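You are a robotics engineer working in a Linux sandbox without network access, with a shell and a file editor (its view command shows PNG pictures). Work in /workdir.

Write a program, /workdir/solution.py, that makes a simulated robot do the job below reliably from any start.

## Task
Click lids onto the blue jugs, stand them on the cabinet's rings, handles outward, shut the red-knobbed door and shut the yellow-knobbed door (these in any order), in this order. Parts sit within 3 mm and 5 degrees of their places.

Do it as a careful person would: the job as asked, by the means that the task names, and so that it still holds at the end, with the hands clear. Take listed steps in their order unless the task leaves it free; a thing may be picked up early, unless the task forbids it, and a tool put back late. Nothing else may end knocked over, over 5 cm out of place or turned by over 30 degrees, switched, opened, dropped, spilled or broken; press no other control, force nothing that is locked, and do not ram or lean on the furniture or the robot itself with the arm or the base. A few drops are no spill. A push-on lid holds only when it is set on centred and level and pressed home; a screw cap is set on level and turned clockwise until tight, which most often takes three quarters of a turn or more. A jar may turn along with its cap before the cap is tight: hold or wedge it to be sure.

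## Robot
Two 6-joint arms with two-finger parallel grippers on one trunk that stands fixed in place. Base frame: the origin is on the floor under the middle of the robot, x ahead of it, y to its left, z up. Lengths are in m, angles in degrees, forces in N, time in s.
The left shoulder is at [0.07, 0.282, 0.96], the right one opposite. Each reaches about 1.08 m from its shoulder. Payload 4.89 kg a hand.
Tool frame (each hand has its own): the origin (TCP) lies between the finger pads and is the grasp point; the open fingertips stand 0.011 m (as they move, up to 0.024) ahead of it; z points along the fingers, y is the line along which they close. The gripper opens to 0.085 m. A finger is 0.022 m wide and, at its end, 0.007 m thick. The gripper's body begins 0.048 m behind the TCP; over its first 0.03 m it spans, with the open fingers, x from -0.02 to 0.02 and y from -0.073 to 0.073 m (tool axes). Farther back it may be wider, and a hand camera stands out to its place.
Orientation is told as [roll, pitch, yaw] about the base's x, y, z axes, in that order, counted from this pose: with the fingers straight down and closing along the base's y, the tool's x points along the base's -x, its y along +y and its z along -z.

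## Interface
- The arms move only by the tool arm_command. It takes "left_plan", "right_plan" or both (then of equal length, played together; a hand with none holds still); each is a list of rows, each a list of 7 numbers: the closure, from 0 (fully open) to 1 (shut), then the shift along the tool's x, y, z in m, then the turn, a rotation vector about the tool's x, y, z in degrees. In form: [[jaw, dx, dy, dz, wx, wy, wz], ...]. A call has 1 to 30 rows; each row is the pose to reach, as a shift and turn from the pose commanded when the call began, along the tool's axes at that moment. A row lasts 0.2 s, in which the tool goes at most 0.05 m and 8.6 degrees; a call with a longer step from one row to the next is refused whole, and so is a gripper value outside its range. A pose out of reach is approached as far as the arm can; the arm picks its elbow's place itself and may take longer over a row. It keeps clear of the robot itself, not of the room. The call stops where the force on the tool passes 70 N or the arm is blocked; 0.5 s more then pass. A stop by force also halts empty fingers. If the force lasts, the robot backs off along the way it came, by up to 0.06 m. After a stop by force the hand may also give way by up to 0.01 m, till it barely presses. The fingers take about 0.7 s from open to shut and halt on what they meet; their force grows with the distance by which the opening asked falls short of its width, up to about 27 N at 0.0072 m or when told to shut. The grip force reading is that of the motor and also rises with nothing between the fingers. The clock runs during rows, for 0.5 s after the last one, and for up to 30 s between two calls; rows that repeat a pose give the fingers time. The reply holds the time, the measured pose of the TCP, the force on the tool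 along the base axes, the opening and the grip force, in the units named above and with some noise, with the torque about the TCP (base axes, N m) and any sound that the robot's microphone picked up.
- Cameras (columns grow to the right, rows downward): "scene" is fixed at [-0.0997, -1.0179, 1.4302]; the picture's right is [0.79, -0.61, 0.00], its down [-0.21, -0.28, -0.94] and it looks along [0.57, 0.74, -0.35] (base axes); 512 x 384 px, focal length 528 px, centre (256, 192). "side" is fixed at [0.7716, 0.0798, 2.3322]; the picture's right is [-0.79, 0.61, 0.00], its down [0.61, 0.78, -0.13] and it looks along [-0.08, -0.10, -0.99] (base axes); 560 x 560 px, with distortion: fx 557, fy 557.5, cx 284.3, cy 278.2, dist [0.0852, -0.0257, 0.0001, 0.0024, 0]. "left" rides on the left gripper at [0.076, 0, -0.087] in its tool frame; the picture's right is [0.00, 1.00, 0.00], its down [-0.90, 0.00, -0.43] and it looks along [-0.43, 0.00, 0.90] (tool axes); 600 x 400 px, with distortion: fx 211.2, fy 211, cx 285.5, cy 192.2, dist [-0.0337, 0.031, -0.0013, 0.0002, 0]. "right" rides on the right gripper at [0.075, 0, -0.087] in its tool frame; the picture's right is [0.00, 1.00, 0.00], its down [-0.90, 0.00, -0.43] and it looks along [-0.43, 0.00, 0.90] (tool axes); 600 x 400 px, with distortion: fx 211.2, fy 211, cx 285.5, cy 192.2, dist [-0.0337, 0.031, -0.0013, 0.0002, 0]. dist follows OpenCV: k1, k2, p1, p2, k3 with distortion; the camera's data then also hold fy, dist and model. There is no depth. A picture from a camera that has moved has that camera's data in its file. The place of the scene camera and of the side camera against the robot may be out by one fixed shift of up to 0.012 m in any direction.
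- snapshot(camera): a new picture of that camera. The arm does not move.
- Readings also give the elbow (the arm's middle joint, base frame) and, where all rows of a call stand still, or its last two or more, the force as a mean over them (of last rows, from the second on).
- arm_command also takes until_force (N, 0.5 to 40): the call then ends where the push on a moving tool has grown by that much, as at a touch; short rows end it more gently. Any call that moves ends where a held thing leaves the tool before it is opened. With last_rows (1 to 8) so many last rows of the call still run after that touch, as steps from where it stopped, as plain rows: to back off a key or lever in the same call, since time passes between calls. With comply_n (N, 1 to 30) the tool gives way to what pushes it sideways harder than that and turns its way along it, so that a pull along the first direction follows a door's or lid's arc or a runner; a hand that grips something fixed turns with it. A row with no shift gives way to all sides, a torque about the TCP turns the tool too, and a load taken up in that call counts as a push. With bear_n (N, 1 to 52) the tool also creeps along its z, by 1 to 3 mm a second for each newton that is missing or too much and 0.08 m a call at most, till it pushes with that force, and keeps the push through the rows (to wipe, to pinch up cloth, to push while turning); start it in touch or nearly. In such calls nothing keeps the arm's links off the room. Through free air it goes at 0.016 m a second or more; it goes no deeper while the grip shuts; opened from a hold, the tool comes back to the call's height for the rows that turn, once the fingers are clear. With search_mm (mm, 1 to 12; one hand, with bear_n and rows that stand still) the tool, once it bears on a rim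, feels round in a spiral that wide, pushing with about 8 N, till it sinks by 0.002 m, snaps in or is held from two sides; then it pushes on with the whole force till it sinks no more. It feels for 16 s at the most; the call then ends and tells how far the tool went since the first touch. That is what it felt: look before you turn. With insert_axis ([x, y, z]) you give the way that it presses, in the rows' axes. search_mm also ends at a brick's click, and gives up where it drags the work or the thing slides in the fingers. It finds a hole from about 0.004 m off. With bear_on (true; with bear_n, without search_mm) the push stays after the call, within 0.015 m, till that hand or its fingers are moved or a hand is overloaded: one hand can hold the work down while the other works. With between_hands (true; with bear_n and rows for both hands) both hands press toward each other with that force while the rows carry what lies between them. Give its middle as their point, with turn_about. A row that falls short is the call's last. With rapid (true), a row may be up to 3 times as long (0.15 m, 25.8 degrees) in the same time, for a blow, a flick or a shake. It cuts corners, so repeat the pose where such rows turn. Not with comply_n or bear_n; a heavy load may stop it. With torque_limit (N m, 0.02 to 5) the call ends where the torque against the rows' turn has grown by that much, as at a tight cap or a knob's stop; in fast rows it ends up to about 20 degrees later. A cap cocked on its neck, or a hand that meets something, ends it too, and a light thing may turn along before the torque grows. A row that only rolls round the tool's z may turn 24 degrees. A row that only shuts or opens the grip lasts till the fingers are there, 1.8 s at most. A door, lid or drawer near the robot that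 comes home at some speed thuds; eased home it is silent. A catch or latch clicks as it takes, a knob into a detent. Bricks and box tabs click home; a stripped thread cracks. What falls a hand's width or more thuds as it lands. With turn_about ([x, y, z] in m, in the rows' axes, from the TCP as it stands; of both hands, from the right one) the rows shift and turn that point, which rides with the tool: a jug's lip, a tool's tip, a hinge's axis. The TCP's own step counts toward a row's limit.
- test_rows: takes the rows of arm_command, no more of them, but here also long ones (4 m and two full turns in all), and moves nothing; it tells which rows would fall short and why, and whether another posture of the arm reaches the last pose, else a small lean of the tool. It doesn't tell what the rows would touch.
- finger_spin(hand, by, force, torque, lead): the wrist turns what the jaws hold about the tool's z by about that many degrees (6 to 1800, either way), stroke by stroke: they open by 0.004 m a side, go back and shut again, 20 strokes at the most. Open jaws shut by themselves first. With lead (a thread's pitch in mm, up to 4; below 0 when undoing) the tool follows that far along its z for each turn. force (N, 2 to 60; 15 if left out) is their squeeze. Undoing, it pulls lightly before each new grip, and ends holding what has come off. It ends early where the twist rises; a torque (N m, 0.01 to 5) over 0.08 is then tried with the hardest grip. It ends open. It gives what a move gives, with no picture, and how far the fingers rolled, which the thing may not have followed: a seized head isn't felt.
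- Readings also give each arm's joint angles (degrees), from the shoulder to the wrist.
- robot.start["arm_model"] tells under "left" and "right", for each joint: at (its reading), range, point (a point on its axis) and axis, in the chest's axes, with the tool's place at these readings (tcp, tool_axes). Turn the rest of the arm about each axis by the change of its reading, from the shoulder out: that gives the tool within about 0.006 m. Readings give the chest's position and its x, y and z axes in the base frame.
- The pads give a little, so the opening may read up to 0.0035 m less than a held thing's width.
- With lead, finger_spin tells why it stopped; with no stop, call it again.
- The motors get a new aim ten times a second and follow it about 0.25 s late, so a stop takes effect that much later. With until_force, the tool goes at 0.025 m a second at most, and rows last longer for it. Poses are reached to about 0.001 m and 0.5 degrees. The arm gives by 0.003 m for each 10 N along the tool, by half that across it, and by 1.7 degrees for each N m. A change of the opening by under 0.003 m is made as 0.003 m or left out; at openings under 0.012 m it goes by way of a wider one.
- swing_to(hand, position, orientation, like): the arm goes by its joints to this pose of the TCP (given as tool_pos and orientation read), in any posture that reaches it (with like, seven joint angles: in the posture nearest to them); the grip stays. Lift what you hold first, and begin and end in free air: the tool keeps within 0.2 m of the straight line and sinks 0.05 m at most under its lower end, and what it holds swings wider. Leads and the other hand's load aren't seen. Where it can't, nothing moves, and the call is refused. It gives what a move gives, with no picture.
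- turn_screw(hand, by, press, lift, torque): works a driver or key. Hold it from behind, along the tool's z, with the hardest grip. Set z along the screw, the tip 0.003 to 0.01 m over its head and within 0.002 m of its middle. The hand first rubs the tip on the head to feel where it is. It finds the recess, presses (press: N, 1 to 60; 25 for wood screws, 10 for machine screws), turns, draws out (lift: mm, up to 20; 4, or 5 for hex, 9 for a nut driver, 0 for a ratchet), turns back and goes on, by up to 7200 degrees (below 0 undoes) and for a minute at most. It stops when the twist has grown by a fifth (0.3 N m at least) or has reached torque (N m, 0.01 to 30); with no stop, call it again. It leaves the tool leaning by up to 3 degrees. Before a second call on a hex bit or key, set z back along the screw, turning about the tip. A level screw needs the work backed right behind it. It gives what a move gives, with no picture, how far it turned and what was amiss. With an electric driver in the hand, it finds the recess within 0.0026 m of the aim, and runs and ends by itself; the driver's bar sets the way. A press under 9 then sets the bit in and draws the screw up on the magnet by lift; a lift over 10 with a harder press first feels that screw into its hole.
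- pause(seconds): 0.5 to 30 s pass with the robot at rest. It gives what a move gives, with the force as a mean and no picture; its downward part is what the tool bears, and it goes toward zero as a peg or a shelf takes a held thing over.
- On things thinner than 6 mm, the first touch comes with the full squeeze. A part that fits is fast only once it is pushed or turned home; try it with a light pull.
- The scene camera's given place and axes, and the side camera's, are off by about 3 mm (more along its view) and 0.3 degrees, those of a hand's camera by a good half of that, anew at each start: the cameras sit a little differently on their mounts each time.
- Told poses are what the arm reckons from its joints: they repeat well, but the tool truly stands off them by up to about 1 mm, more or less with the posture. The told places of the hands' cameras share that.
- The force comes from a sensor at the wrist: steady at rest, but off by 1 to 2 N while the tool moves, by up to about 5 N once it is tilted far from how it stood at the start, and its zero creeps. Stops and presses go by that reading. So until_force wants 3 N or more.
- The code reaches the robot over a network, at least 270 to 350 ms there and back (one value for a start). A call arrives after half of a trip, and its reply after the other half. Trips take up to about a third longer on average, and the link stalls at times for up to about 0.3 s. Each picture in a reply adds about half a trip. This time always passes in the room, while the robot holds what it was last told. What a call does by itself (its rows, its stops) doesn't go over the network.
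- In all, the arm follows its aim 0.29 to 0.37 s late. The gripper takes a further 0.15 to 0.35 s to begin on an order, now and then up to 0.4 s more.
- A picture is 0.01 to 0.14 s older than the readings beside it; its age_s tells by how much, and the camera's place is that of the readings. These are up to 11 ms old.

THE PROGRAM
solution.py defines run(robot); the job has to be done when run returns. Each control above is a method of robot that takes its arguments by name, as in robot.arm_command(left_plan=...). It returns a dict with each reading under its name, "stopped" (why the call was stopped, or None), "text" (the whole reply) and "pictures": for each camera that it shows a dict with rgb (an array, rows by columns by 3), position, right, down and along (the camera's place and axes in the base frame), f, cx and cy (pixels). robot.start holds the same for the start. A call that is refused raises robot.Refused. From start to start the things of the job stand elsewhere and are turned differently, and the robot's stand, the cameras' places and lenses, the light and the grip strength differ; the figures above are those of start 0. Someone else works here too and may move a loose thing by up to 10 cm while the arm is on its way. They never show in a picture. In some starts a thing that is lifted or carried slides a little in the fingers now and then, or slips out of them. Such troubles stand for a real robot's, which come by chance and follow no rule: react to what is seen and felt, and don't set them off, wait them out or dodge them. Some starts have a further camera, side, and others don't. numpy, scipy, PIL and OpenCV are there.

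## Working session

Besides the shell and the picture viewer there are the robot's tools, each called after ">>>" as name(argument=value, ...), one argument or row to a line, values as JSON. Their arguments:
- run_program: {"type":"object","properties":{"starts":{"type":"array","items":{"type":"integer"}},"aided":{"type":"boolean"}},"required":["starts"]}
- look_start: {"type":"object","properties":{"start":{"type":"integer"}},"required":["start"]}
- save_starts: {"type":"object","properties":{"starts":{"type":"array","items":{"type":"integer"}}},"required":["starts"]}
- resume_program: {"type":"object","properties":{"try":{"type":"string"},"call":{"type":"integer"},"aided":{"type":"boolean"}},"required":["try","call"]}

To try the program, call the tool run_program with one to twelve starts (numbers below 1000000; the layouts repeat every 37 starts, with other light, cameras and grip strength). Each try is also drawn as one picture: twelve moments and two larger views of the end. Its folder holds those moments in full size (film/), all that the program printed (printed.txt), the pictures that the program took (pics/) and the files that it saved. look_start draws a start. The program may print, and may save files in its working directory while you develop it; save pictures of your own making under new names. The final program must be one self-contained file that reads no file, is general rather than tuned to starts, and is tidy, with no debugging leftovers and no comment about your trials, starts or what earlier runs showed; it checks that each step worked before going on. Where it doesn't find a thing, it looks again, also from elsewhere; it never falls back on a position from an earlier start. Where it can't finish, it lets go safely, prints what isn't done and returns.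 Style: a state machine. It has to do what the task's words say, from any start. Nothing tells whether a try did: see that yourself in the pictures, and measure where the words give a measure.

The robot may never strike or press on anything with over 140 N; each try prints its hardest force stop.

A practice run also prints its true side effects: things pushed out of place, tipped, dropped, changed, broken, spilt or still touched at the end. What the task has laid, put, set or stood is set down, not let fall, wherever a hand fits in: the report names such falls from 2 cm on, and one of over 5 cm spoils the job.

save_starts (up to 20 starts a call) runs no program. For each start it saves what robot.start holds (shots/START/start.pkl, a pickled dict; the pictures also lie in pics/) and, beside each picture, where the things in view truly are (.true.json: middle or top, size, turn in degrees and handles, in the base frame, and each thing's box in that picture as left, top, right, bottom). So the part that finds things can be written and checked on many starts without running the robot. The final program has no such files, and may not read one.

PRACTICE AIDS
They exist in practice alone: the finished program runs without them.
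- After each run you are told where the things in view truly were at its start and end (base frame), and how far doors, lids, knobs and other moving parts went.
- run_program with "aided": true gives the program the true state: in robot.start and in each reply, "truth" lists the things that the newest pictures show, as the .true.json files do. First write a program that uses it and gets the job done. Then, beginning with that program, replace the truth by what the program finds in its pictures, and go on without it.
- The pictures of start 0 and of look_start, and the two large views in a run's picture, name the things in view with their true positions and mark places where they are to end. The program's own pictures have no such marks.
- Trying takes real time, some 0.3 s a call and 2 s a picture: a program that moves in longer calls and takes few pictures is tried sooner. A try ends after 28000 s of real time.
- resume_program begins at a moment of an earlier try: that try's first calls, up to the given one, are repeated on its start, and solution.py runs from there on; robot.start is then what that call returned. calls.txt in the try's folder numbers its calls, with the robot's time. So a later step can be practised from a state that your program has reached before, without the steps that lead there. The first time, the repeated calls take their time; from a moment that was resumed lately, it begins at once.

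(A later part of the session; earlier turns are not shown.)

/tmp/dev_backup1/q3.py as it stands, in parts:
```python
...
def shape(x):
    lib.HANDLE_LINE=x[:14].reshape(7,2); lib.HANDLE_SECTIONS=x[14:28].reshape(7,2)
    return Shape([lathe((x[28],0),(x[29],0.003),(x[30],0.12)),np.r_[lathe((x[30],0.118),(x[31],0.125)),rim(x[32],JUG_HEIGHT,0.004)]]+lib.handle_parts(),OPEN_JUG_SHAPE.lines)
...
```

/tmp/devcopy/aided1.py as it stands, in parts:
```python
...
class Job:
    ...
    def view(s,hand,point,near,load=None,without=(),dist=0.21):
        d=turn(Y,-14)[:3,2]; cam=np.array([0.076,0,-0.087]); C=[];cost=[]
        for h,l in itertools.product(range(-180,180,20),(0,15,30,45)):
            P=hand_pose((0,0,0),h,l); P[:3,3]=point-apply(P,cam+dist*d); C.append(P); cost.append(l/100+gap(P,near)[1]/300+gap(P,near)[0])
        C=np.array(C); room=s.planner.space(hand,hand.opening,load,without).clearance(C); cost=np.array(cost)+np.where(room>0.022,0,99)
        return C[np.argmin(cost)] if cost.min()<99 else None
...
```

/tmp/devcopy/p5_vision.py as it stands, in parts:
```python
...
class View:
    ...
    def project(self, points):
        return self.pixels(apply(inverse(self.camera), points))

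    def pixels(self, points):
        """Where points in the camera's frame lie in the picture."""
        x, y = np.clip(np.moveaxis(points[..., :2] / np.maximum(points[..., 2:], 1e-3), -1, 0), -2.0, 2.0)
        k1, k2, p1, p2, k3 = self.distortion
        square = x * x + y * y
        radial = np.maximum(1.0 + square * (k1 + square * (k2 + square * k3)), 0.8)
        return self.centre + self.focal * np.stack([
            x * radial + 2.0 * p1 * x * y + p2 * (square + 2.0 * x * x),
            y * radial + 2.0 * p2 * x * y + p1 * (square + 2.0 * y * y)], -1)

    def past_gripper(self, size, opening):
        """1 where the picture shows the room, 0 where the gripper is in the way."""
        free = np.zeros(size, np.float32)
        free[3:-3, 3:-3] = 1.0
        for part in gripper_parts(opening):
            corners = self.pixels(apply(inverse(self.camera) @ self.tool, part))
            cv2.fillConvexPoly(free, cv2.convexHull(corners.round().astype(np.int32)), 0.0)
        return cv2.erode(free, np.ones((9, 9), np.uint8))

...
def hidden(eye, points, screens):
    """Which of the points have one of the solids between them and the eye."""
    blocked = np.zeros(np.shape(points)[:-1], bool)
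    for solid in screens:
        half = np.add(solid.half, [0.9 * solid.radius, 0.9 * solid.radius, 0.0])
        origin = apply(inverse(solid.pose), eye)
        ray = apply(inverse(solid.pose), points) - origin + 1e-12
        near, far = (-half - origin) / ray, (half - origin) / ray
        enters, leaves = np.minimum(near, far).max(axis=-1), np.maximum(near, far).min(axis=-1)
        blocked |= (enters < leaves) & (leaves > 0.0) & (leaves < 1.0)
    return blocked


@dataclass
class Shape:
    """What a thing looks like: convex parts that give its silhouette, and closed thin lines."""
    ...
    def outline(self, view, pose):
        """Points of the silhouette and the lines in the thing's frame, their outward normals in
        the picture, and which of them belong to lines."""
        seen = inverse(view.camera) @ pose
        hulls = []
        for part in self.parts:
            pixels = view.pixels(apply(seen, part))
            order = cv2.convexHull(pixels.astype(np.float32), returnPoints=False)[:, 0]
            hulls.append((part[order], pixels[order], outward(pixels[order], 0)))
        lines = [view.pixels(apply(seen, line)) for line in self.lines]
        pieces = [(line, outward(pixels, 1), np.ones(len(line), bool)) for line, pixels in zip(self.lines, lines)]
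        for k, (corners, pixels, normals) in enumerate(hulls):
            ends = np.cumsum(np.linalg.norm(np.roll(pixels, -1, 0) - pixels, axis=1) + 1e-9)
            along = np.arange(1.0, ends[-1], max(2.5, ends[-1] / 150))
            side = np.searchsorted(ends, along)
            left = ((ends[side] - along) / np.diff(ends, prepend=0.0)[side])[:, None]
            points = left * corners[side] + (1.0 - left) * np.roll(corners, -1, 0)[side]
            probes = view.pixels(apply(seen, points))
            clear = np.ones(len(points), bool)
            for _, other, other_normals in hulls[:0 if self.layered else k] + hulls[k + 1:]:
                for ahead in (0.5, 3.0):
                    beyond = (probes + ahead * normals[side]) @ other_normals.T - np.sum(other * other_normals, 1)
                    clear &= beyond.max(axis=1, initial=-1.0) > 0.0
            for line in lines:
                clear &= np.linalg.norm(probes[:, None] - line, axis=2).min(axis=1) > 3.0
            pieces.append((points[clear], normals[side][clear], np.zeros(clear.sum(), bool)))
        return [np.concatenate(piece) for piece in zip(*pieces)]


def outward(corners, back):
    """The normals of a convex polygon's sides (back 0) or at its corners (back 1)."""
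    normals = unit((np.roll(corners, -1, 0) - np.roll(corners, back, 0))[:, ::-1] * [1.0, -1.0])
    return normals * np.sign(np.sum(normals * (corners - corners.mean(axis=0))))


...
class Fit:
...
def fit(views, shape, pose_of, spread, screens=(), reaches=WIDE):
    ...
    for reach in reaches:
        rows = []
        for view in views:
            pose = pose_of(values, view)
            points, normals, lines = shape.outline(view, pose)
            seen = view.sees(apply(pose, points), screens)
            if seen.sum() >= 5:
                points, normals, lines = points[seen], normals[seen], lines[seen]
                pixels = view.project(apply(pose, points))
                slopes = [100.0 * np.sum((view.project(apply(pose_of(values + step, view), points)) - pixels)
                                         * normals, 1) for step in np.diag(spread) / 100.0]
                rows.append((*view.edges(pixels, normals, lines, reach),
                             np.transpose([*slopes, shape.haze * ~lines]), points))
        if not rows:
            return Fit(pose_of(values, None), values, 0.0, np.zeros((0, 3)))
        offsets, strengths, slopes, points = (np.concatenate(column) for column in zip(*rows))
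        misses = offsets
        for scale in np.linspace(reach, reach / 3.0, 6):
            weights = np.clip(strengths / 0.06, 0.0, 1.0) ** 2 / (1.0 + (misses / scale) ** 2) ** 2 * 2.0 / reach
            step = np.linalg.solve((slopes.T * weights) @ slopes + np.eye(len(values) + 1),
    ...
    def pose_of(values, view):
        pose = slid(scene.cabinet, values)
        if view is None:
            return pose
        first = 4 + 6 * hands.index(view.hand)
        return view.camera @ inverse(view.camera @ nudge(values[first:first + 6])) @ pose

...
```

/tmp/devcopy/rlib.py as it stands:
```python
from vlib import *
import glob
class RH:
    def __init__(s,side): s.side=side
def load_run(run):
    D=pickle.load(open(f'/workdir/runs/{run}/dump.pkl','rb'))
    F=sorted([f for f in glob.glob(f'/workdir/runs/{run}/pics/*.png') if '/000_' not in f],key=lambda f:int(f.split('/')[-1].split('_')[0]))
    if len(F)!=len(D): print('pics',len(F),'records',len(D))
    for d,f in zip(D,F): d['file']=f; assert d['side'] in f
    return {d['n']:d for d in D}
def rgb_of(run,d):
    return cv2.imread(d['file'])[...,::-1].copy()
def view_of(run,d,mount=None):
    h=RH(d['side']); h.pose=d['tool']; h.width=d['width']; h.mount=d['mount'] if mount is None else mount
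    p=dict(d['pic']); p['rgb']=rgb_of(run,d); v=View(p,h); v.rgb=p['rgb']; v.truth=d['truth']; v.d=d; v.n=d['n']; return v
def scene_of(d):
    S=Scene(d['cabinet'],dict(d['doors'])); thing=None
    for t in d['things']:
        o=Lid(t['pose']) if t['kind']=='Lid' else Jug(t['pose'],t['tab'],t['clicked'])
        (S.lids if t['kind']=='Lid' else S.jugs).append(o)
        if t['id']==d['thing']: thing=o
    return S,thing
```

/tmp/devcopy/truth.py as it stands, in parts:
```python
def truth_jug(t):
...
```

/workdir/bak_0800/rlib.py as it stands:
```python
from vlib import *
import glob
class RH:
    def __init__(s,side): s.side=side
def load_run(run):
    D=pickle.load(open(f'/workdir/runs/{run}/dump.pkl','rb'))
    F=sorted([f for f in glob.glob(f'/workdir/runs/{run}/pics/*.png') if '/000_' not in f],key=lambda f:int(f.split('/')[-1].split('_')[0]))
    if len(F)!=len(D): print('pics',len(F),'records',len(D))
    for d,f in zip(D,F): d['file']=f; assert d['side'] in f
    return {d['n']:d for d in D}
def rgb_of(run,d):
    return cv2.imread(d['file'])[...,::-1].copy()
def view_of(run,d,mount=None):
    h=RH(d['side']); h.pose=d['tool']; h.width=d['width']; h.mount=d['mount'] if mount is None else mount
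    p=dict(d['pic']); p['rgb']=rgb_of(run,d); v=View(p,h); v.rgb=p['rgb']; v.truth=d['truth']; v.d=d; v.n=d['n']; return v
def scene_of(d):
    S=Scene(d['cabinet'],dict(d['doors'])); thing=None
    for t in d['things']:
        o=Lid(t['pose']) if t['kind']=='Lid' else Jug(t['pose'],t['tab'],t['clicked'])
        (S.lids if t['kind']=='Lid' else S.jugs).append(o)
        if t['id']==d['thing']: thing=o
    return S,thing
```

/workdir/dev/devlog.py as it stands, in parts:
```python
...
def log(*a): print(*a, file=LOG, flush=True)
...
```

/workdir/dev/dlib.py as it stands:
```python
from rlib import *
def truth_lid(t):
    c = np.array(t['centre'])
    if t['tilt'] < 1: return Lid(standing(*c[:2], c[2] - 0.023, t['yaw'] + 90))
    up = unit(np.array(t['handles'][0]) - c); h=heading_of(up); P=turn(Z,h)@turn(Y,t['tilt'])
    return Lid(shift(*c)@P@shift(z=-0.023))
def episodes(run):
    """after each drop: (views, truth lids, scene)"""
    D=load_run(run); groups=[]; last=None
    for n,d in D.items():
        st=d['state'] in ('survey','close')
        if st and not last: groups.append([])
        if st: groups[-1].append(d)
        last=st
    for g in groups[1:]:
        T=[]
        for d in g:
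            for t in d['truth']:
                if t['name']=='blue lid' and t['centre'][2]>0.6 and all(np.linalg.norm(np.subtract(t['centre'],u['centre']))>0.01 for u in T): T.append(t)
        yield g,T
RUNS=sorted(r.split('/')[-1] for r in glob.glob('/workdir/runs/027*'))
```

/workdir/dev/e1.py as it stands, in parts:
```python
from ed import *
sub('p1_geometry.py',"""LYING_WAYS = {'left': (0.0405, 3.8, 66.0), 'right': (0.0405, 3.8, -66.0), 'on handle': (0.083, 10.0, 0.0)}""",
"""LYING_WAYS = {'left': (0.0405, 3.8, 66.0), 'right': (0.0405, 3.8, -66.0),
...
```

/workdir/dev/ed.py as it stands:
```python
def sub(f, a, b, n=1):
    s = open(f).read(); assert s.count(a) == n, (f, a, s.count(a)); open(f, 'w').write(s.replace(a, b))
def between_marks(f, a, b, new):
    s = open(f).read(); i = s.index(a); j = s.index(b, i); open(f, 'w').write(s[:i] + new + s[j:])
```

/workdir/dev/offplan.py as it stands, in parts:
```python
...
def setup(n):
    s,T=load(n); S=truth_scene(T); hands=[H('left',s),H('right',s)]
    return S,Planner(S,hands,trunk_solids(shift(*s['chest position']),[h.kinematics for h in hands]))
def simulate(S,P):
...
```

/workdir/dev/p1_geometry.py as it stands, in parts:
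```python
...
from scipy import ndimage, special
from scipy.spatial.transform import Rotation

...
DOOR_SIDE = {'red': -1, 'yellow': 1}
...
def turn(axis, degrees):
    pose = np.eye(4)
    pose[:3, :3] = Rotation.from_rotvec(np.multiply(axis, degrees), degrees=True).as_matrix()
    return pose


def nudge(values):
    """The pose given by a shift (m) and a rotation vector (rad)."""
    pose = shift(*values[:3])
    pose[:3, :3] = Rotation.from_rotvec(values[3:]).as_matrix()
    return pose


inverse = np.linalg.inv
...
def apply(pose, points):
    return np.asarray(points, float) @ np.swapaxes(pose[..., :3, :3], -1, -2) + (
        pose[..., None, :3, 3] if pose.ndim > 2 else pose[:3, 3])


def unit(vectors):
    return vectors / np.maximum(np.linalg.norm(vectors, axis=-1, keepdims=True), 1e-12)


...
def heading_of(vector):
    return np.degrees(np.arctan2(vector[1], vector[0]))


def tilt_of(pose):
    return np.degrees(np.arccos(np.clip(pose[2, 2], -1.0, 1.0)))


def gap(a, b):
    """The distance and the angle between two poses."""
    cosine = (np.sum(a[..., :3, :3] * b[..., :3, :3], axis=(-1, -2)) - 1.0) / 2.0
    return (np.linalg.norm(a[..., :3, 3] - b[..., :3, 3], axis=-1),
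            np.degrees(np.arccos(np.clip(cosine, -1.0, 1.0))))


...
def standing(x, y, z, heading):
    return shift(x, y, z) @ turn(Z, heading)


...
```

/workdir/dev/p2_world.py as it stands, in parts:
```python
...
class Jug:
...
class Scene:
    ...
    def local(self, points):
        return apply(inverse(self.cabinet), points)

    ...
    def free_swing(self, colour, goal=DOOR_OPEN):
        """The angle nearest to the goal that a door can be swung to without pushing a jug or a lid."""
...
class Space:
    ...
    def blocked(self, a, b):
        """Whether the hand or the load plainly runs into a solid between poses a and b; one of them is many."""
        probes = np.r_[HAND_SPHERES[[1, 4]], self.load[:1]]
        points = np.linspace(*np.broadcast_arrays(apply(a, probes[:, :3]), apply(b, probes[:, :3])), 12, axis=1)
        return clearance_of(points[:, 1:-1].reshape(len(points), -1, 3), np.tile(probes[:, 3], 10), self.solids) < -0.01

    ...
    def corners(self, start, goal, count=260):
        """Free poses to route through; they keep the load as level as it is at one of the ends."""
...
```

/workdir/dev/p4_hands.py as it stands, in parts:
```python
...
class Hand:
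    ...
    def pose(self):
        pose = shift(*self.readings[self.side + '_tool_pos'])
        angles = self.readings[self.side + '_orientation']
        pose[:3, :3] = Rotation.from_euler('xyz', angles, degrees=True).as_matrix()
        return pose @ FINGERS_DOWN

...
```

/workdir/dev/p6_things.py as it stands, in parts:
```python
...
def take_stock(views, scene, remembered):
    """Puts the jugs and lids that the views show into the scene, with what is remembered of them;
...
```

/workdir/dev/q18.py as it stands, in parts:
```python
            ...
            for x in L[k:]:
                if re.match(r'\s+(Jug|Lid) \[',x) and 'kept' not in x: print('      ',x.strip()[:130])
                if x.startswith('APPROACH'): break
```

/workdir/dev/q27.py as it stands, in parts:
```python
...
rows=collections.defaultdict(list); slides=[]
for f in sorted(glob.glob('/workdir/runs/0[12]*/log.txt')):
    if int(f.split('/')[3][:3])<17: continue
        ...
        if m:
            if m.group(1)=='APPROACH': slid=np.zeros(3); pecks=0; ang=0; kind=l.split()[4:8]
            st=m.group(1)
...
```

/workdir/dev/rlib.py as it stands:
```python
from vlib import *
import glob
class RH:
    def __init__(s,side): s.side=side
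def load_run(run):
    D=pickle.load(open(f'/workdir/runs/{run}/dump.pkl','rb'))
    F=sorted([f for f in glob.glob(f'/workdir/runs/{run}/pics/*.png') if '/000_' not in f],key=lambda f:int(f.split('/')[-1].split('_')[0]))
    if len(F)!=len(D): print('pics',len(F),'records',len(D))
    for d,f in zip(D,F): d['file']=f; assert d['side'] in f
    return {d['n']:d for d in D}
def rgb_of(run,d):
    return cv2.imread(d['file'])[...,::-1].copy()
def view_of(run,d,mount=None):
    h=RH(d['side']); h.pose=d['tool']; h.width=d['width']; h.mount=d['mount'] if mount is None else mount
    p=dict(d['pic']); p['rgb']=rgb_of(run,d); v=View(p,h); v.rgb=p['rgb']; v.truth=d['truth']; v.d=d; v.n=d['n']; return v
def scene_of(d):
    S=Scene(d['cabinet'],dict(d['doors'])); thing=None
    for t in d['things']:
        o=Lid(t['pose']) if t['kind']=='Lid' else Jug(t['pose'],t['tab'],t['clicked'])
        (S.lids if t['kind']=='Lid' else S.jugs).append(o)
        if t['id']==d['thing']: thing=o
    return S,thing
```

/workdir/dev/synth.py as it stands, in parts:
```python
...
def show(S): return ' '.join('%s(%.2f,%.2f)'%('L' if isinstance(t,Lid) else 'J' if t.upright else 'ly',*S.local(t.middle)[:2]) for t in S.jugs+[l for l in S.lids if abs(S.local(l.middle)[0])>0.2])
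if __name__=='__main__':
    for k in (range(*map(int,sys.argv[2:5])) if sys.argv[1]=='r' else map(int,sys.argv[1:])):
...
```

```bash
cd /workdir/dev
cat > q33.py <<'EOF'
from dlib import *
import re
for run in sorted(glob.glob('/workdir/runs/028*')):
    L=open(run+'/log.txt').read().splitlines(); D=load_run(run.split('/')[-1]); C=list(D.values())[-1]['cabinet']
    for i,l in enumerate(L):
        if 'FORCED' in l:
            ap=[x for x in L[:i] if x.startswith('APPROACH')][-1].split(None,4)[-1]
            j=next((k for k in range(i+1,len(L)) if L[k].startswith('APPROACH')),len(L)); ks=[k for k in range(i,j) if 'stock' in L[k]]
            new=[re.sub(r'\s+',' ',x) for x in L[ks[-1]+1:j] if re.match(r'\s+(Jug|Lid)',x) and 'kept' not in x] if ks else 'no stock'
            print(run[-2:],ap[:-5],'| at',l[15:],'|',len(ks),[re.sub(r'-?\d+\.\d{5,}','',x)[:125] for x in new],[x for x in L[i:j] if 'TROUBLE' in x])
EOF
python q33.py
```

```text
52 left Jug tab 0>0 (-0.38,-0.16)>(-0.37,-0.06)  | at [-408.1  -47.7   37.6] tab | 1 [' Jug [-420.3 -40. 0. ] 24.0 True err [-2.5 -1.2 -2. ] [-2.8 -1.2 -1.5] dyaw 0 tilt 0/0'] []
55 left Jug tab 0>0 (-0.35,-0.14)>(-0.11,-0.09)  | at [-269.3  -15.5  278.5] tab | 2 [' Jug [-391.8 -47.4 39.4]  True DOUBT err [-1.4 -0.1 -0.1] [-1.4 -0.6 -0. ] dyaw 2 tilt 93/92'] []
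55 right Jug tab 0>0 (0.32,-0.04)>(0.37,-0.06)  | at [362.7 -57.3  30.1] tab | 1 [' Jug [358.2 -55.3 0. ] 78.0 True err [-1.9 0.4 0.2] [-1.4 -0.7 0.7] dyaw 0 tilt 0/0'] []
55 left Jug tab 0>0 (-0.34,0.12)>(0.00,-0.09)  | at [-67.  -33.6 275.4] tab | 1 [' Jug [-169.9 198.5 33.1]  True DOUBT err [328.7 15.3 18.1] [331.2 14. 79.8] dyaw 2 tilt 93/87'] ['TROUBLE survey a jug nearby has left its place', 'TROUBLE a jug nearby has left its place']
56 right Jug tab 0>0 (-0.40,-0.14)>(-0.11,-0.09)  | at [-351.8 -126.8  290.3] tab | 2 [' Jug [-388.4 -62.1 41.4]  True DOUBT err [-0.6 -0.7 -2.2] [ 0.2 -0.7 -2.5] dyaw 0 tilt 94/94'] []
56 left Jug tab 0>0 (-0.33,0.07)>(-0.11,-0.09)  | at [-309.9   78.5  137.5] tab | 2 [' Jug [-346.8 161.7 51.2]  True DOUBT err [-0.1 -1. -2.4] [-0. -0.6 -2.9] dyaw 2 tilt 98/97'] []
56 right Jug tab 28>28 (0.39,-0.10)>(0.00,-0.09)  | at [269.6 -94.5 282.2] tab | 2 [' Jug [247.5 -59. 34.1]  True DOUBT err [-0.7 -1.1 -1.5] [-1.3 -1.3 -0.7] dyaw -3 tilt 86/85'] []
57 left Jug tab 0>0 (-0.39,-0.04)>(-0.37,-0.06)  | at [-382.8  -49.5   30.4] tab | 1 [' Jug [-385.8 -46.8 0. ] 75.0 True err [-0.1 -0.6 -1. ] [ 0.3 -0.9 -0.5] dyaw 0 tilt 0/0'] []
57 right Jug tab 28>28 (0.39,-0.01)>(0.11,-0.09)  | at [284.5 -90.  274.8] tab | 1 [' Jug [-362.9 205.8 25.4]  True DOUBT err [159.1 -33.2 -35.7] [ 138.6 -146.8 -23.2] dyaw 48 tilt 0/86'] ['TROUBLE survey a jug nearby has left its place', 'TROUBLE a jug nearby has left its place']
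58 right Jug shelve 65>65 (-0.31,-0.02)>(-0.11,0.09)  | at [-112.5  -70.   238.6] shelve | 5 [] []
58 right Jug tab 15>15 (0.37,-0.08)>(0.37,-0.12)  | at [ 378.  -129.8   78.1] tab | 3 [' Jug [ 379.2 -125.6 0. ] 57.0 True err [ 1.1 0. -1.5] [ 1. 0.2 -1. ] dyaw 0 tilt 0/0'] []
59 left Jug tab 15>15 (-0.41,-0.13)>(-0.11,-0.08)  | at [-142.1  -82.9  265.3] tab | 3 [] []
59 left Jug tab 0>0 (-0.39,0.04)>(-0.37,0.08)  | at [-404.8  102.6   58.9] tab | 1 [' Jug [-404.2 104.8 0. ] -78.0 True err [-0.4 0.5 0.9] [-0.8 -0.1 1.4] dyaw 1 tilt 0/0', ' Jug [-235.9 204.8 25.7] None False DOUBT err [143.6 -14.3 -33.8] [143.2 -73.4 -21.4] dyaw -20 tilt 0/86'] ['TROUBLE survey a jug nearby has left its place', 'TROUBLE a jug nearby has left its place']
61 left Jug tab 0>0 (-0.39,-0.13)>(-0.37,-0.06)  | at [-358.7  -70.5   78. ] tab | 2 [' Jug [-399.1 -4.2 36. ]  True DOUBT err [-0.7 1.2 -0.4] [-0.6 0.6 -0.7] dyaw 3 tilt 92/91'] []
61 right Jug tab 28>28 (0.38,-0.03)>(0.11,-0.08)  | at [363.6 -54.6 112.7] tab | 1 [' Jug [362.2 -43. 0. ] -54.0 True err [-0.3 0.5 0.5] [-0.7 -0.2 1. ] dyaw -0 tilt 0/0'] []
61 left Jug tab 0>0 (-0.41,0.09)>(-0.11,-0.08)  | at [-184.9   12.6  281.4] tab | 2 [' Jug [-213.5 -19.4 36.3]  True DOUBT err [-0.4 1.2 1.1] [-1. 0.6 0.2] dyaw -1 tilt 86/86', ' Jug [-443.6 9.4 24.8]  True DOUBT err [-1.4 0.6 1.5] [-1. 0.8 0.3] dyaw -1 tilt 86/86'] []
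62 left Jug tab 0>0 (-0.41,-0.11)>(-0.37,-0.06)  | at [-374.3  -66.    30. ] tab | 1 [' Jug [-374. -66. 0.] 78.0 True err [-0.2 -0.6 -1.2] [-1.1 -0.3 -0.7] dyaw -1 tilt 0/0'] []
62 right Jug tab 28>28 (0.39,-0.11)>(0.00,-0.08)  | at [ 380.6 -135.3  215. ] tab | 2 [' Jug [369.4 -45.6 36.8]  True DOUBT err [-0.4 0.8 0.7] [-1. 1.8 0.8] dyaw -1 tilt 86/85'] []
63 right Jug tab 0>0 (0.33,-0.02)>(0.00,-0.08)  | at [285.9   7.7 171.8] tab | 3 [' Jug [358. -17.3 51.6]  True DOUBT err [-0.6 0.3 -1. ] [-0.5 0.2 -1. ] dyaw 1 tilt 97/97'] []
63 left Jug tab 0>0 (-0.39,0.10)>(-0.30,0.08)  | at [-326.9  106.8  108.8] tab | 2 [' Jug [-379.8 122.7 41.1]  True DOUBT err [ 0.8 0.3 -2.9] [ 1.1 0. -3.1] dyaw 1 tilt 94/94'] []
64 left Jug tab 0>0 (-0.41,-0.13)>(-0.11,-0.09)  | at [-369.9   90.4  262.7] tab | 2 [' Jug [-438.2 53.9 25.1] None False DOUBT err [-0. 0.3 0.9] [-1. -0.4 1. ] dyaw 0 tilt 86/86', ' Jug [-210.7 122.7 35.6]  True DOUBT err [-0.1 -0.9 -0.1] [0.2 0.5 1.2] dyaw 0 tilt 86/86'] []
64 right Jug tab 15>15 (0.38,-0.10)>(0.11,-0.09)  | at [ 246.1 -133.2  295.3] tab | 1 [' Jug [-262.5 124.9 32.6] None False DOUBT err [ 3.3 -0.6 -3.3] [ 4.6 -0.6 -1.8] dyaw -0 tilt 86/86', ' Jug [-437.8 54.1 23.6]  True DOUBT err [ 0.1 -0.2 0.3] [-1. -1.1 0.9] dyaw 2 tilt 86/85', ' Jug [-615.3 276.1 24.2]  True DOUBT err [-28.2 261.2 -4.8] [ -5.9 249.2 20.3] dyaw -83 tilt 86/86'] ['TROUBLE survey a jug nearby has left its place', 'TROUBLE a jug nearby has left its place']
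66 right Jug tab 0>0 (0.35,-0.07)>(0.37,-0.06)  | at [299.3 -17.1  42.7] tab | 1 [' Jug [301.6 -22.5 0. ] 12.0 True err [-1. -0.5 0.1] [-0.4 0.1 0.6] dyaw -0 tilt 0/0'] []
66 left Jug tab 0>0 (-0.29,0.12)>(-0.00,-0.09)  | at [-180.3  -28.9  293.3] tab | 1 [' Jug [-332.1 198.8 34.3]  True DOUBT err [310.9 87. -25.8] [329.6 79.9 -12.3] dyaw -84 tilt 0/87'] ['TROUBLE survey a jug nearby has left its place', 'TROUBLE a jug nearby has left its place']
67 left Jug tab 15>15 (-0.39,-0.08)>(-0.11,-0.08)  | at [-112.5  -85.   155.5] tab | 2 [' Jug [-154.5 -65.1 42.4]  True DOUBT err [0.2 1.1 0.3] [0.6 0.4 1.4] dyaw -1 tilt 84/84'] []
67 right Jug shelve 65>65 (0.40,-0.10)>(0.11,0.10)  | at [112.5 -70.  174.9] shelve | 3 [' Jug [347.6 170.5 71.6]  True DOUBT err [ 394.1 -183.9 27. ] [ 344. -246.1 3.4] dyaw -77 tilt 84/80'] ['TROUBLE survey a jug nearby has left its place', 'TROUBLE a jug nearby has left its place']
```

```bash
cd /workdir/dev; cat >> dlib.py <<'EOF'
RUNS8=sorted(r.split('/')[-1] for r in glob.glob('/workdir/runs/028*'))
def merged(g,name):
    T=[]
    for d in g[::-1]:
        for t in d['truth']:
            if t['name']==name and t['centre'][2]>0.6 and all(np.linalg.norm(np.subtract(t['centre'],u['centre']))>0.012 for u in T): T.append(t)
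    return T
def truth_things(g):
    L=merged(g,'blue lid'); jugs=[]
    for t in merged(g,'small blue jug'):
        c=np.array(t['centre']); h=np.array(t['handles'][0])
        l=next((l for l in L if abs(np.linalg.norm(l['centre']-c)-0.0795)<0.003 and abs(l['tilt']-t['tilt'])<2),None)
        if l is None: jugs.append(Jug(truth_jug(t))); continue
        L.remove(l); A=np.array([[0.0178,0,0.0735],[0.0805,0,0.093],[0,0,0.151]]); B=np.array([c,h,l['centre']])
        R=Rotation.align_vectors(B-B.mean(0),A-A.mean(0))[0].as_matrix(); P=np.eye(4); P[:3,:3]=R; P[:3,3]=B.mean(0)-R@A.mean(0)
        if t['tilt']<1: P=standing(*P[:3,3],heading_of(P[:3,0]))
        jugs.append(Jug(P,0.0,True))
    return jugs,[truth_lid(l) for l in L]
def groups_of(run):
    D=load_run(run); groups=[]; last=None
    for n,d in D.items():
        st=d['state'] in ('survey','close')
        if st and not last: groups.append([])
        if st: groups[-1].append(d)
        last=st
    return groups
def true_doors(g): return {c:[t['now'] for d in g for t in d['truth'] if t['name']==c+'-knobbed door'][-1] for c in DOOR_SIDE}
EOF
cat > q34.py <<'EOF'
from dlib import *
from offplan import setup,simulate
for run in RUNS8[int(sys.argv[1])::2]:
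    seen=[]
    for k,g in enumerate(groups_of(run)):
        jugs,lids=truth_things(g)
        new=[j for j in jugs if tilt_of(j.pose)>2 and all(np.linalg.norm(j.middle-s)>0.02 for s in seen)]
        if k and new:
            S,P=setup(int(run[-2:])%37); S.cabinet=g[-1]['cabinet']; S.doors=true_doors(g); S.lids=[]
            S.jugs=[j for j in jugs if j in new or tilt_of(j.pose)<=2]
            for j in S.jugs: j.tab=j.tab or 0.0; j.clicked=True
            for c in DOOR_SIDE: S.doors[c]=max(S.doors[c],S.free_swing(c))
            d=[(S.local(j.middle).round(2),int(tilt_of(j.pose))) for j in new]; seen+=[j.middle for j in new]
            t=time.time(); out,ok=simulate(S,P); print(run[-2:],k,d,'OK' if ok else 'FAIL','%.0fs'%(time.time()-t),*out,flush=True)
EOF
export OMP_NUM_THREADS=1; (timeout 570 python q34.py 0 > o1.txt 2>&1 &) ; timeout 570 python q34.py 1 > o2.txt 2>&1; sleep 3; cat o1.txt o2.txt | cut -c1-330
```

```text
56 1 [(array([-0.45, -0.02,  0.04]), 93)] OK 15s l-tab0>0(0.00,-0.09) r-RING65 l-flat26>75(-0.30,0.01) r-RING65 CLEAR r-flat35>35(0.37,-0.12) DOOR yellow 65 r-tab15>15(0.11,-0.09)!EDGE r-RING65
56 2 [(array([-0.29,  0.21,  0.04]), 98)] OK 19s l-body10>4(-0.32,0.01,lie) l-flat24>90(-0.56,0.01) r-RING65 CLEAR r-flat35>35(0.37,-0.12) DOOR yellow 65 r-tab15>15(0.11,-0.09)!EDGE r-RING65
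56 3 [(array([ 0.29, -0.12,  0.04]), 85)] OK 2s r-tab102>40(0.00,-0.09) r-RING65
58 1 [(array([-0.04, -0.04,  0.05]), 81)] OK 29s l-handle25>25(0.11,-0.09) r-RING65 r-flat11>90(0.11,-0.09) r-tab0>0(-0.00,-0.09) r-RING65 r-tab15>15(-0.00,-0.09)!EDGE r-RING65
58 2 [(array([-0.  , -0.01,  0.05]), 93)] OK 15s l-tab0>0(-0.37,0.08) r-tab15>15(0.37,-0.12)!EDGE r-RING65 r-RING55 r-flat42>60(-0.00,-0.09) r-RING65
61 1 [(array([-0.47, -0.  ,  0.03]), 92)] OK 14s r-handle40>40(0.11,-0.08) r-RING65 l-tab0>0(-0.11,-0.08) r-RING65 l-tab80>28(-0.37,-0.06) r-RING65
61 3 [(array([-0.29, -0.02,  0.04]), 85), (array([-0.51, -0.01,  0.03]), 85)] OK 12s r-RING55 r-flat35>60(-0.00,-0.08) r-RING65 l-tab75>28(-0.37,0.01) r-RING65
63 1 [(array([0.42, 0.02, 0.04]), 96)] OK 13s l-tab0>0(-0.11,-0.08) l-RING65 l-tab0>0(-0.37,-0.06) r-RING65 r-body33>68(0.37,-0.12) r-tab0>0(0.11,-0.08) l-RING65
63 2 [(array([-0.45,  0.13,  0.04]), 94)] OK 7s l-tab0>0(-0.11,-0.08) r-RING65 l-body27>68(-0.37,-0.06) r-RING65
55 1 [(array([-0.46, -0.04,  0.04]), 92)] OK 22s r-tab0>0(0.37,-0.06) l-tab0>0(-0.11,-0.09) r-RING65 r-RING65 l-body47>68(-0.49,0.01) r-RING65
59 1 [(array([-0.16, -0.09,  0.08]), 17)] OK 17s l-tab0>0(-0.37,0.08) r-RING65 CLEAR r-flat61>60(-0.11,-0.08) DOOR red 118 r-RING65 CLEAR r-handle25>25(0.37,0.01) DOOR yellow 65 r-tab28>28(0.11,-0.09) r-RING65
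62 2 [(array([ 0.3 , -0.05,  0.04]), 85)] OK 12s r-RING55 l-tab0>0(-0.37,0.08) r-RING65 r-body66>68(0.30,-0.12) r-tab0>0(0.30,-0.12) r-RING65
64 1 [(array([-0.29,  0.13,  0.03]), 86), (array([-0.51,  0.06,  0.03]), 85), (array([-0.27,  0.13,  0.03]), 86)] FAIL 37s r-handle10>10(0.11,-0.09) r-RING65 l-tab75>28(-0.49,0.01) r-RING65 CLEAR NONE
64 2 [(array([-0.32,  0.13,  0.03]), 86)] OK 9s r-handle10>10(0.11,-0.09) r-RING65 l-body18>68(-0.37,0.08) r-RING65
64 3 [(array([-0.35,  0.13,  0.03]), 86), (array([-0.34,  0.13,  0.03]), 86)] FAIL 17s CLEAR NONE
67 1 [(array([-0.12,  0.  ,  0.05]), 84)] OK 48s l-tab0>0(0.00,-0.09) r-RING65 r-RING65 r-body68>35(-0.46,-0.10,lie)!EDGE l-tab76>28(-0.37,0.08) r-RING65
```

```bash
cd /workdir/dev; cat > tstock.py <<'EOF'
from dlib import *
def cases(runs):
    for run in runs:
        D=load_run(run); ns=list(D); seen=[]
        for k,g in enumerate(groups_of(run)):
            if not k: continue
            jugs,lids=truth_things(g); odd=[t for t in jugs+lids if tilt_of(t.pose)>2 or (0.74<t.pose[2,3]<0.8)]
            new=[t for t in odd if all(np.linalg.norm(t.middle-s)>0.005 for s in seen)]; seen+=[t.middle for t in odd]
            if not new and len(jugs)==3 and len(lids)+sum(j.lidded for j in jugs)==3: continue
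            before=D[ns[ns.index(g[0]['n'])-1]]; S,th=scene_of(before); S.doors=true_doors(g)
            if th is not None: th.missed=True
            yield run,k,g,S,jugs+lids,new
def report(S,truth):
    out=[]; used=set(); good=True
    for t in S.jugs+S.lids:
        c=[u for u in truth if type(u)==type(t)]
        m=min(c,key=lambda u:np.linalg.norm(u.middle-t.middle),default=None); d=np.linalg.norm(m.middle-t.middle)*1000 if m else 999
        if d>=30 or m in used: out.append('FALSE %s%s t%.0f'%(t.name,S.local(t.middle).round(2),tilt_of(t.pose))); good=False; continue
        used.add(m); a=np.degrees(np.arccos(min(1,m.pose[:3,2]@t.pose[:3,2]))) if isinstance(t,Lid) else gap(m.pose,t.pose)[1]
        bad=d>6 or a>8 or (isinstance(t,Jug) and t.lidded!=m.lidded); good&=not bad
        if bad or tilt_of(m.pose)>2 or 0.74<m.pose[2,3]<0.8: out.append('%s%s t%.0f d%.1f a%.0f'%('BAD '*bad,t.name,tilt_of(m.pose),d,a))
    miss=[m for m in truth if m not in used]
    return good and not miss,' | '.join(out)+''.join(' MISSING %s%s t%.0f'%(m.name,S.local(m.middle).round(2),tilt_of(m.pose)) for m in miss)
if __name__=='__main__':
    runs=[r for r in RUNS+RUNS8 if len(sys.argv)<3 or r[-2:] in sys.argv[2:]]
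    for run,k,g,S,truth,new in cases(runs[int(sys.argv[1])::2] if sys.argv[1]!='a' else runs):
        V=[view_of(run,d) for d in g]; rem=S.jugs+S.lids; t=time.time(); take_stock(V,S,rem); ok,txt=report(S,truth)
        print('ok ' if ok else 'BAD',run[-2:],k,len(V),'%.0fs'%(time.time()-t),txt,flush=True)
EOF
export OMP_NUM_THREADS=1; (timeout 570 python tstock.py 0 > o1.txt 2>&1 &) ; timeout 570 python tstock.py 1 > o2.txt 2>&1; sleep 20; cat o1.txt o2.txt | sort -k2,3 | cut -c1-200
```

```text
                                                                                                 ~~~~~~^^^^^^^^^
                                                                                              ~~~~~~^~~~
  File "/workdir/dev/tstock.py", line 21, in report
  File "/workdir/dev/tstock.py", line 27, in <module>
Traceback (most recent call last):
BAD 38 4 8 25s  MISSING lid[-0.11 -0.08  0.05] t1
BAD 38 5 10 20s  MISSING lid[-0.2  -0.13  0.04] t78
BAD 39 1 10 26s  MISSING lid[ 0.07 -0.07  0.04] t77
BAD 39 2 12 22s  MISSING lid[ 0.17 -0.06  0.04] t14 MISSING lid[-0.04 -0.08  0.04] t77
BAD 41 2 10 31s  MISSING lid[-0.15 -0.05  0.04] t114
BAD 41 3 10 29s  MISSING lid[-0.13 -0.04  0.04] t116
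BAD 42 1 8 33s  MISSING lid[-0.12 -0.08  0.05] t1
    if bad or tilt_of(m.pose)>2 or 0.74<m.pose[2,3]<0.8: out.append('%s%s t%.0f d%.1f a%.0f'%('BAD '*bad,t.name,tilt_of(m.pose),d,a))
TypeError: can't multiply sequence by non-int of type 'numpy.bool'
    V=[view_of(run,d) for d in g]; rem=S.jugs+S.lids; t=time.time(); take_stock(V,S,rem); ok,txt=report(S,truth)
```

```bash
cd /workdir/dev; sed -i "s/'BAD '\*bad/'BAD '*int(bad)/" tstock.py; cat > q35.py <<'EOF'
from tstock import *
import cProfile,pstats
run,k,g,S,truth,new=next(cases(['027_start39']))
V=[view_of(run,d) for d in g]
cProfile.run('take_stock(V,S,S.jugs+S.lids)','prof'); pstats.Stats('prof').sort_stats('cumtime').print_stats(22)
EOF
OMP_NUM_THREADS=1 python q35.py | cut -c1-130 | tail -28
```

```text
   Ordered by: cumulative time
   List reduced from 284 to 22 due to restriction <22>

   ncalls  tottime  percall  cumtime  percall filename:lineno(function)
        1    0.000    0.000   36.025   36.025 {built-in method builtins.exec}
        1    0.000    0.000   36.025   36.025 <string>:1(<module>)
        1    0.000    0.000   36.025   36.025 <string>:1673(take_stock)
        7    0.002    0.000   34.649    4.950 <string>:1652(sightings)
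      139    0.003    0.000   23.037    0.166 <string>:1490(fit_resting)
      139    0.401    0.003   23.025    0.166 <string>:1363(fit)
     3459    7.468    0.002   22.495    0.007 <string>:1312(outline)
       11    0.049    0.004    7.750    0.705 <string>:1527(handle_turn)
     4611    0.057    0.000    7.104    0.002 <string>:1248(sees)
  1216458    6.703    0.000    6.703    0.000 {method 'reduce' of 'numpy.ufunc' objects}
    84014    3.541    0.000    5.848    0.000 <string>:1225(pixels)
     4611    1.325    0.000    5.701    0.001 <string>:1291(hidden)
       17    0.000    0.000    4.713    0.277 <string>:1505(fit_again)
       51    0.000    0.000    4.713    0.092 <string>:1507(<genexpr>)
       84    0.001    0.000    4.550    0.054 <string>:1572(guesses)
       65    0.001    0.000    4.540    0.070 <string>:1586(places)
       15    0.193    0.013    4.534    0.302 <string>:1543(blue_spots)
29867/25877    0.016    0.000    4.284    0.000 {built-in method builtins.max}
       33    0.000    0.000    4.270    0.129 <string>:1660(<genexpr>)
   505651    0.264    0.000    3.491    0.000 {method 'max' of 'numpy.ndarray' objects}
    23256    0.071    0.000    2.834    0.000 <string>:1222(project)
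```

```bash
cd /workdir/dev; cp -r /workdir/dev /workdir/bak_1300 2>/dev/null; rm -f /workdir/bak_1300/*.png; cat > e6.py <<'EOF'
from ed import *
between_marks('p5_vision.py', "    blocked = np.zeros(np.shape(points)[:-1], bool)\n", "@dataclass\nclass Shape:", '''    blocked = np.zeros(np.shape(points)[:-1], bool)
    rays = np.reshape(points, (-1, 3)).T - eye[:, None]
    for solid in screens:
        half = np.add(solid.half, [0.9 * solid.radius, 0.9 * solid.radius, 0.0])
        origin, ray = (eye - solid.pose[:3, 3]) @ solid.pose[:3, :3], solid.pose[:3, :3].T @ rays + 1e-12
        near, far = (-half - origin)[:, None] / ray, (half - origin)[:, None] / ray
        enters, leaves = np.minimum(near, far).max(axis=0), np.maximum(near, far).min(axis=0)
        blocked |= ((enters < leaves) & (leaves > 0.0) & (leaves < 1.0)).reshape(blocked.shape)
    return blocked


''')
between_marks('p5_vision.py', "        seen = inverse(view.camera) @ pose\n", "def outward(corners, back):", '''        seen = inverse(view.camera) @ pose
        hulls, pieces = [], [(np.zeros((0, 3)), np.zeros((0, 2)), np.zeros(0))]
        for k, part in enumerate(self.parts):
            pixels = view.pixels(apply(seen, part))
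            order = cv2.convexHull(pixels.astype(np.float32), returnPoints=False)[:, 0]
            sides = pixels[np.roll(order, -1)] - pixels[order]
            lengths, normals = np.hypot(*sides.T) + 1e-9, outward(pixels[order], sides)
            ends = np.cumsum(lengths)
            along = np.arange(1.0, ends[-1], max(2.5, ends[-1] / 150))
            side = np.searchsorted(ends, along)
            left = ((ends[side] - along) / lengths[side])[:, None]
            pieces.append((left * part[order[side]] + (1.0 - left) * part[order[(side + 1) % len(order)]],
                           normals[side], np.full(len(side), k)))
            hulls.append((normals, np.sum(pixels[order] * normals, axis=1)[:, None]))
        points, normals, owners = map(np.concatenate, zip(*pieces))
        probes, clear = view.pixels(apply(seen, points)), np.ones(len(points), bool)
        for (k, (sides, offsets)), ahead in itertools.product(enumerate(hulls), (0.5, 3.0)):
            beyond = (sides @ (probes + ahead * normals).T - offsets).max(axis=0) > 0.0
            clear &= beyond | (owners >= k if self.layered else owners == k)
        pieces = []
        for line in self.lines:
            pixels = view.pixels(apply(seen, line))
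            clear &= distance_matrix(probes, pixels).min(axis=1) > 3.0
            pieces.append((line, outward(pixels, np.roll(pixels, -1, 0) - np.roll(pixels, 1, 0)),
                           np.ones(len(line), bool)))
        pieces.append((points[clear], normals[clear], np.zeros(clear.sum(), bool)))
        return [np.concatenate(piece) for piece in zip(*pieces)]


''')
between_marks('p5_vision.py', "def outward(corners, back):", "@dataclass\nclass Fit:", '''def outward(corners, tangents):
    """The outward normals of a convex polygon, from its tangents at the corners."""
    normals = unit(tangents[:, ::-1] * [1.0, -1.0])
    return normals * np.sign(np.sum(normals * (corners - corners.mean(axis=0))))


''')
sub('p5_vision.py', "distance_matrix(probes, pixels)", "cdist(probes, pixels)")
sub('p1_geometry.py', "from scipy.spatial.transform", "from scipy.spatial.distance import cdist\nfrom scipy.spatial.transform")
between_marks('p5_vision.py', "        x, y = np.clip(np.moveaxis(points[..., :2]", "    def past_gripper", '''        x, y = (np.clip(points[..., k] / np.maximum(points[..., 2], 1e-3), -2.0, 2.0) for k in (0, 1))
        k1, k2, p1, p2, k3 = self.distortion
        square = x * x + y * y
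        radial = np.maximum(1.0 + square * (k1 + square * (k2 + square * k3)), 0.8) + 2.0 * (p1 * y + p2 * x)
        return self.centre + self.focal * np.stack([x * radial + p2 * square, y * radial + p1 * square], -1)

''')
sub('p5_vision.py', """                pixels = view.project(apply(pose, points))
                slopes = [100.0 * np.sum((view.project(apply(pose_of(values + step, view), points)) - pixels)
                                         * normals, 1) for step in np.diag(spread) / 100.0]
""", """                varied = np.array([pose] + [pose_of(values + step, view) for step in np.diag(spread) / 100.0])
                pixels, *shifted = view.project(apply(varied, points))
                slopes = 100.0 * np.sum((shifted - pixels) * normals, axis=-1)
""")
sub('p1_geometry.py', "Rotation.from_rotvec(np.multiply(axis, degrees), degrees=True).as_matrix()", "cv2.Rodrigues(np.multiply(axis, np.radians(degrees)))[0]")
sub('p1_geometry.py', "Rotation.from_rotvec(values[3:]).as_matrix()", "cv2.Rodrigues(np.array(values[3:], float))[0]")
EOF
python e6.py; OMP_NUM_THREADS=1 python q35.py | cut -c1-130 | tail -24 | head -18
```

```text
        1    0.000    0.000   14.664   14.664 {built-in method builtins.exec}
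        1    0.000    0.000   14.663   14.663 <string>:1(<module>)
        1    0.000    0.000   14.663   14.663 <string>:1675(take_stock)
        7    0.002    0.000   14.001    2.000 <string>:1654(sightings)
      139    0.003    0.000    9.381    0.067 <string>:1492(fit_resting)
      139    0.324    0.002    9.370    0.067 <string>:1365(fit)
     3459    2.452    0.001    7.817    0.002 <string>:1311(outline)
       11    0.039    0.004    3.247    0.295 <string>:1529(handle_turn)
    42999    1.308    0.000    2.454    0.000 <string>:1226(pixels)
     4611    0.060    0.000    2.365    0.001 <string>:1247(sees)
       17    0.000    0.000    1.929    0.113 <string>:1507(fit_again)
       51    0.000    0.000    1.929    0.038 <string>:1509(<genexpr>)
29867/25877    0.010    0.000    1.710    0.000 {built-in method builtins.max}
       33    0.000    0.000    1.701    0.052 <string>:1662(<genexpr>)
       84    0.001    0.000    1.651    0.020 <string>:1574(guesses)
       65    0.001    0.000    1.642    0.025 <string>:1588(places)
       15    0.189    0.013    1.635    0.109 <string>:1545(blue_spots)
     4611    1.031    0.000    1.274    0.000 <string>:1290(hidden)
```

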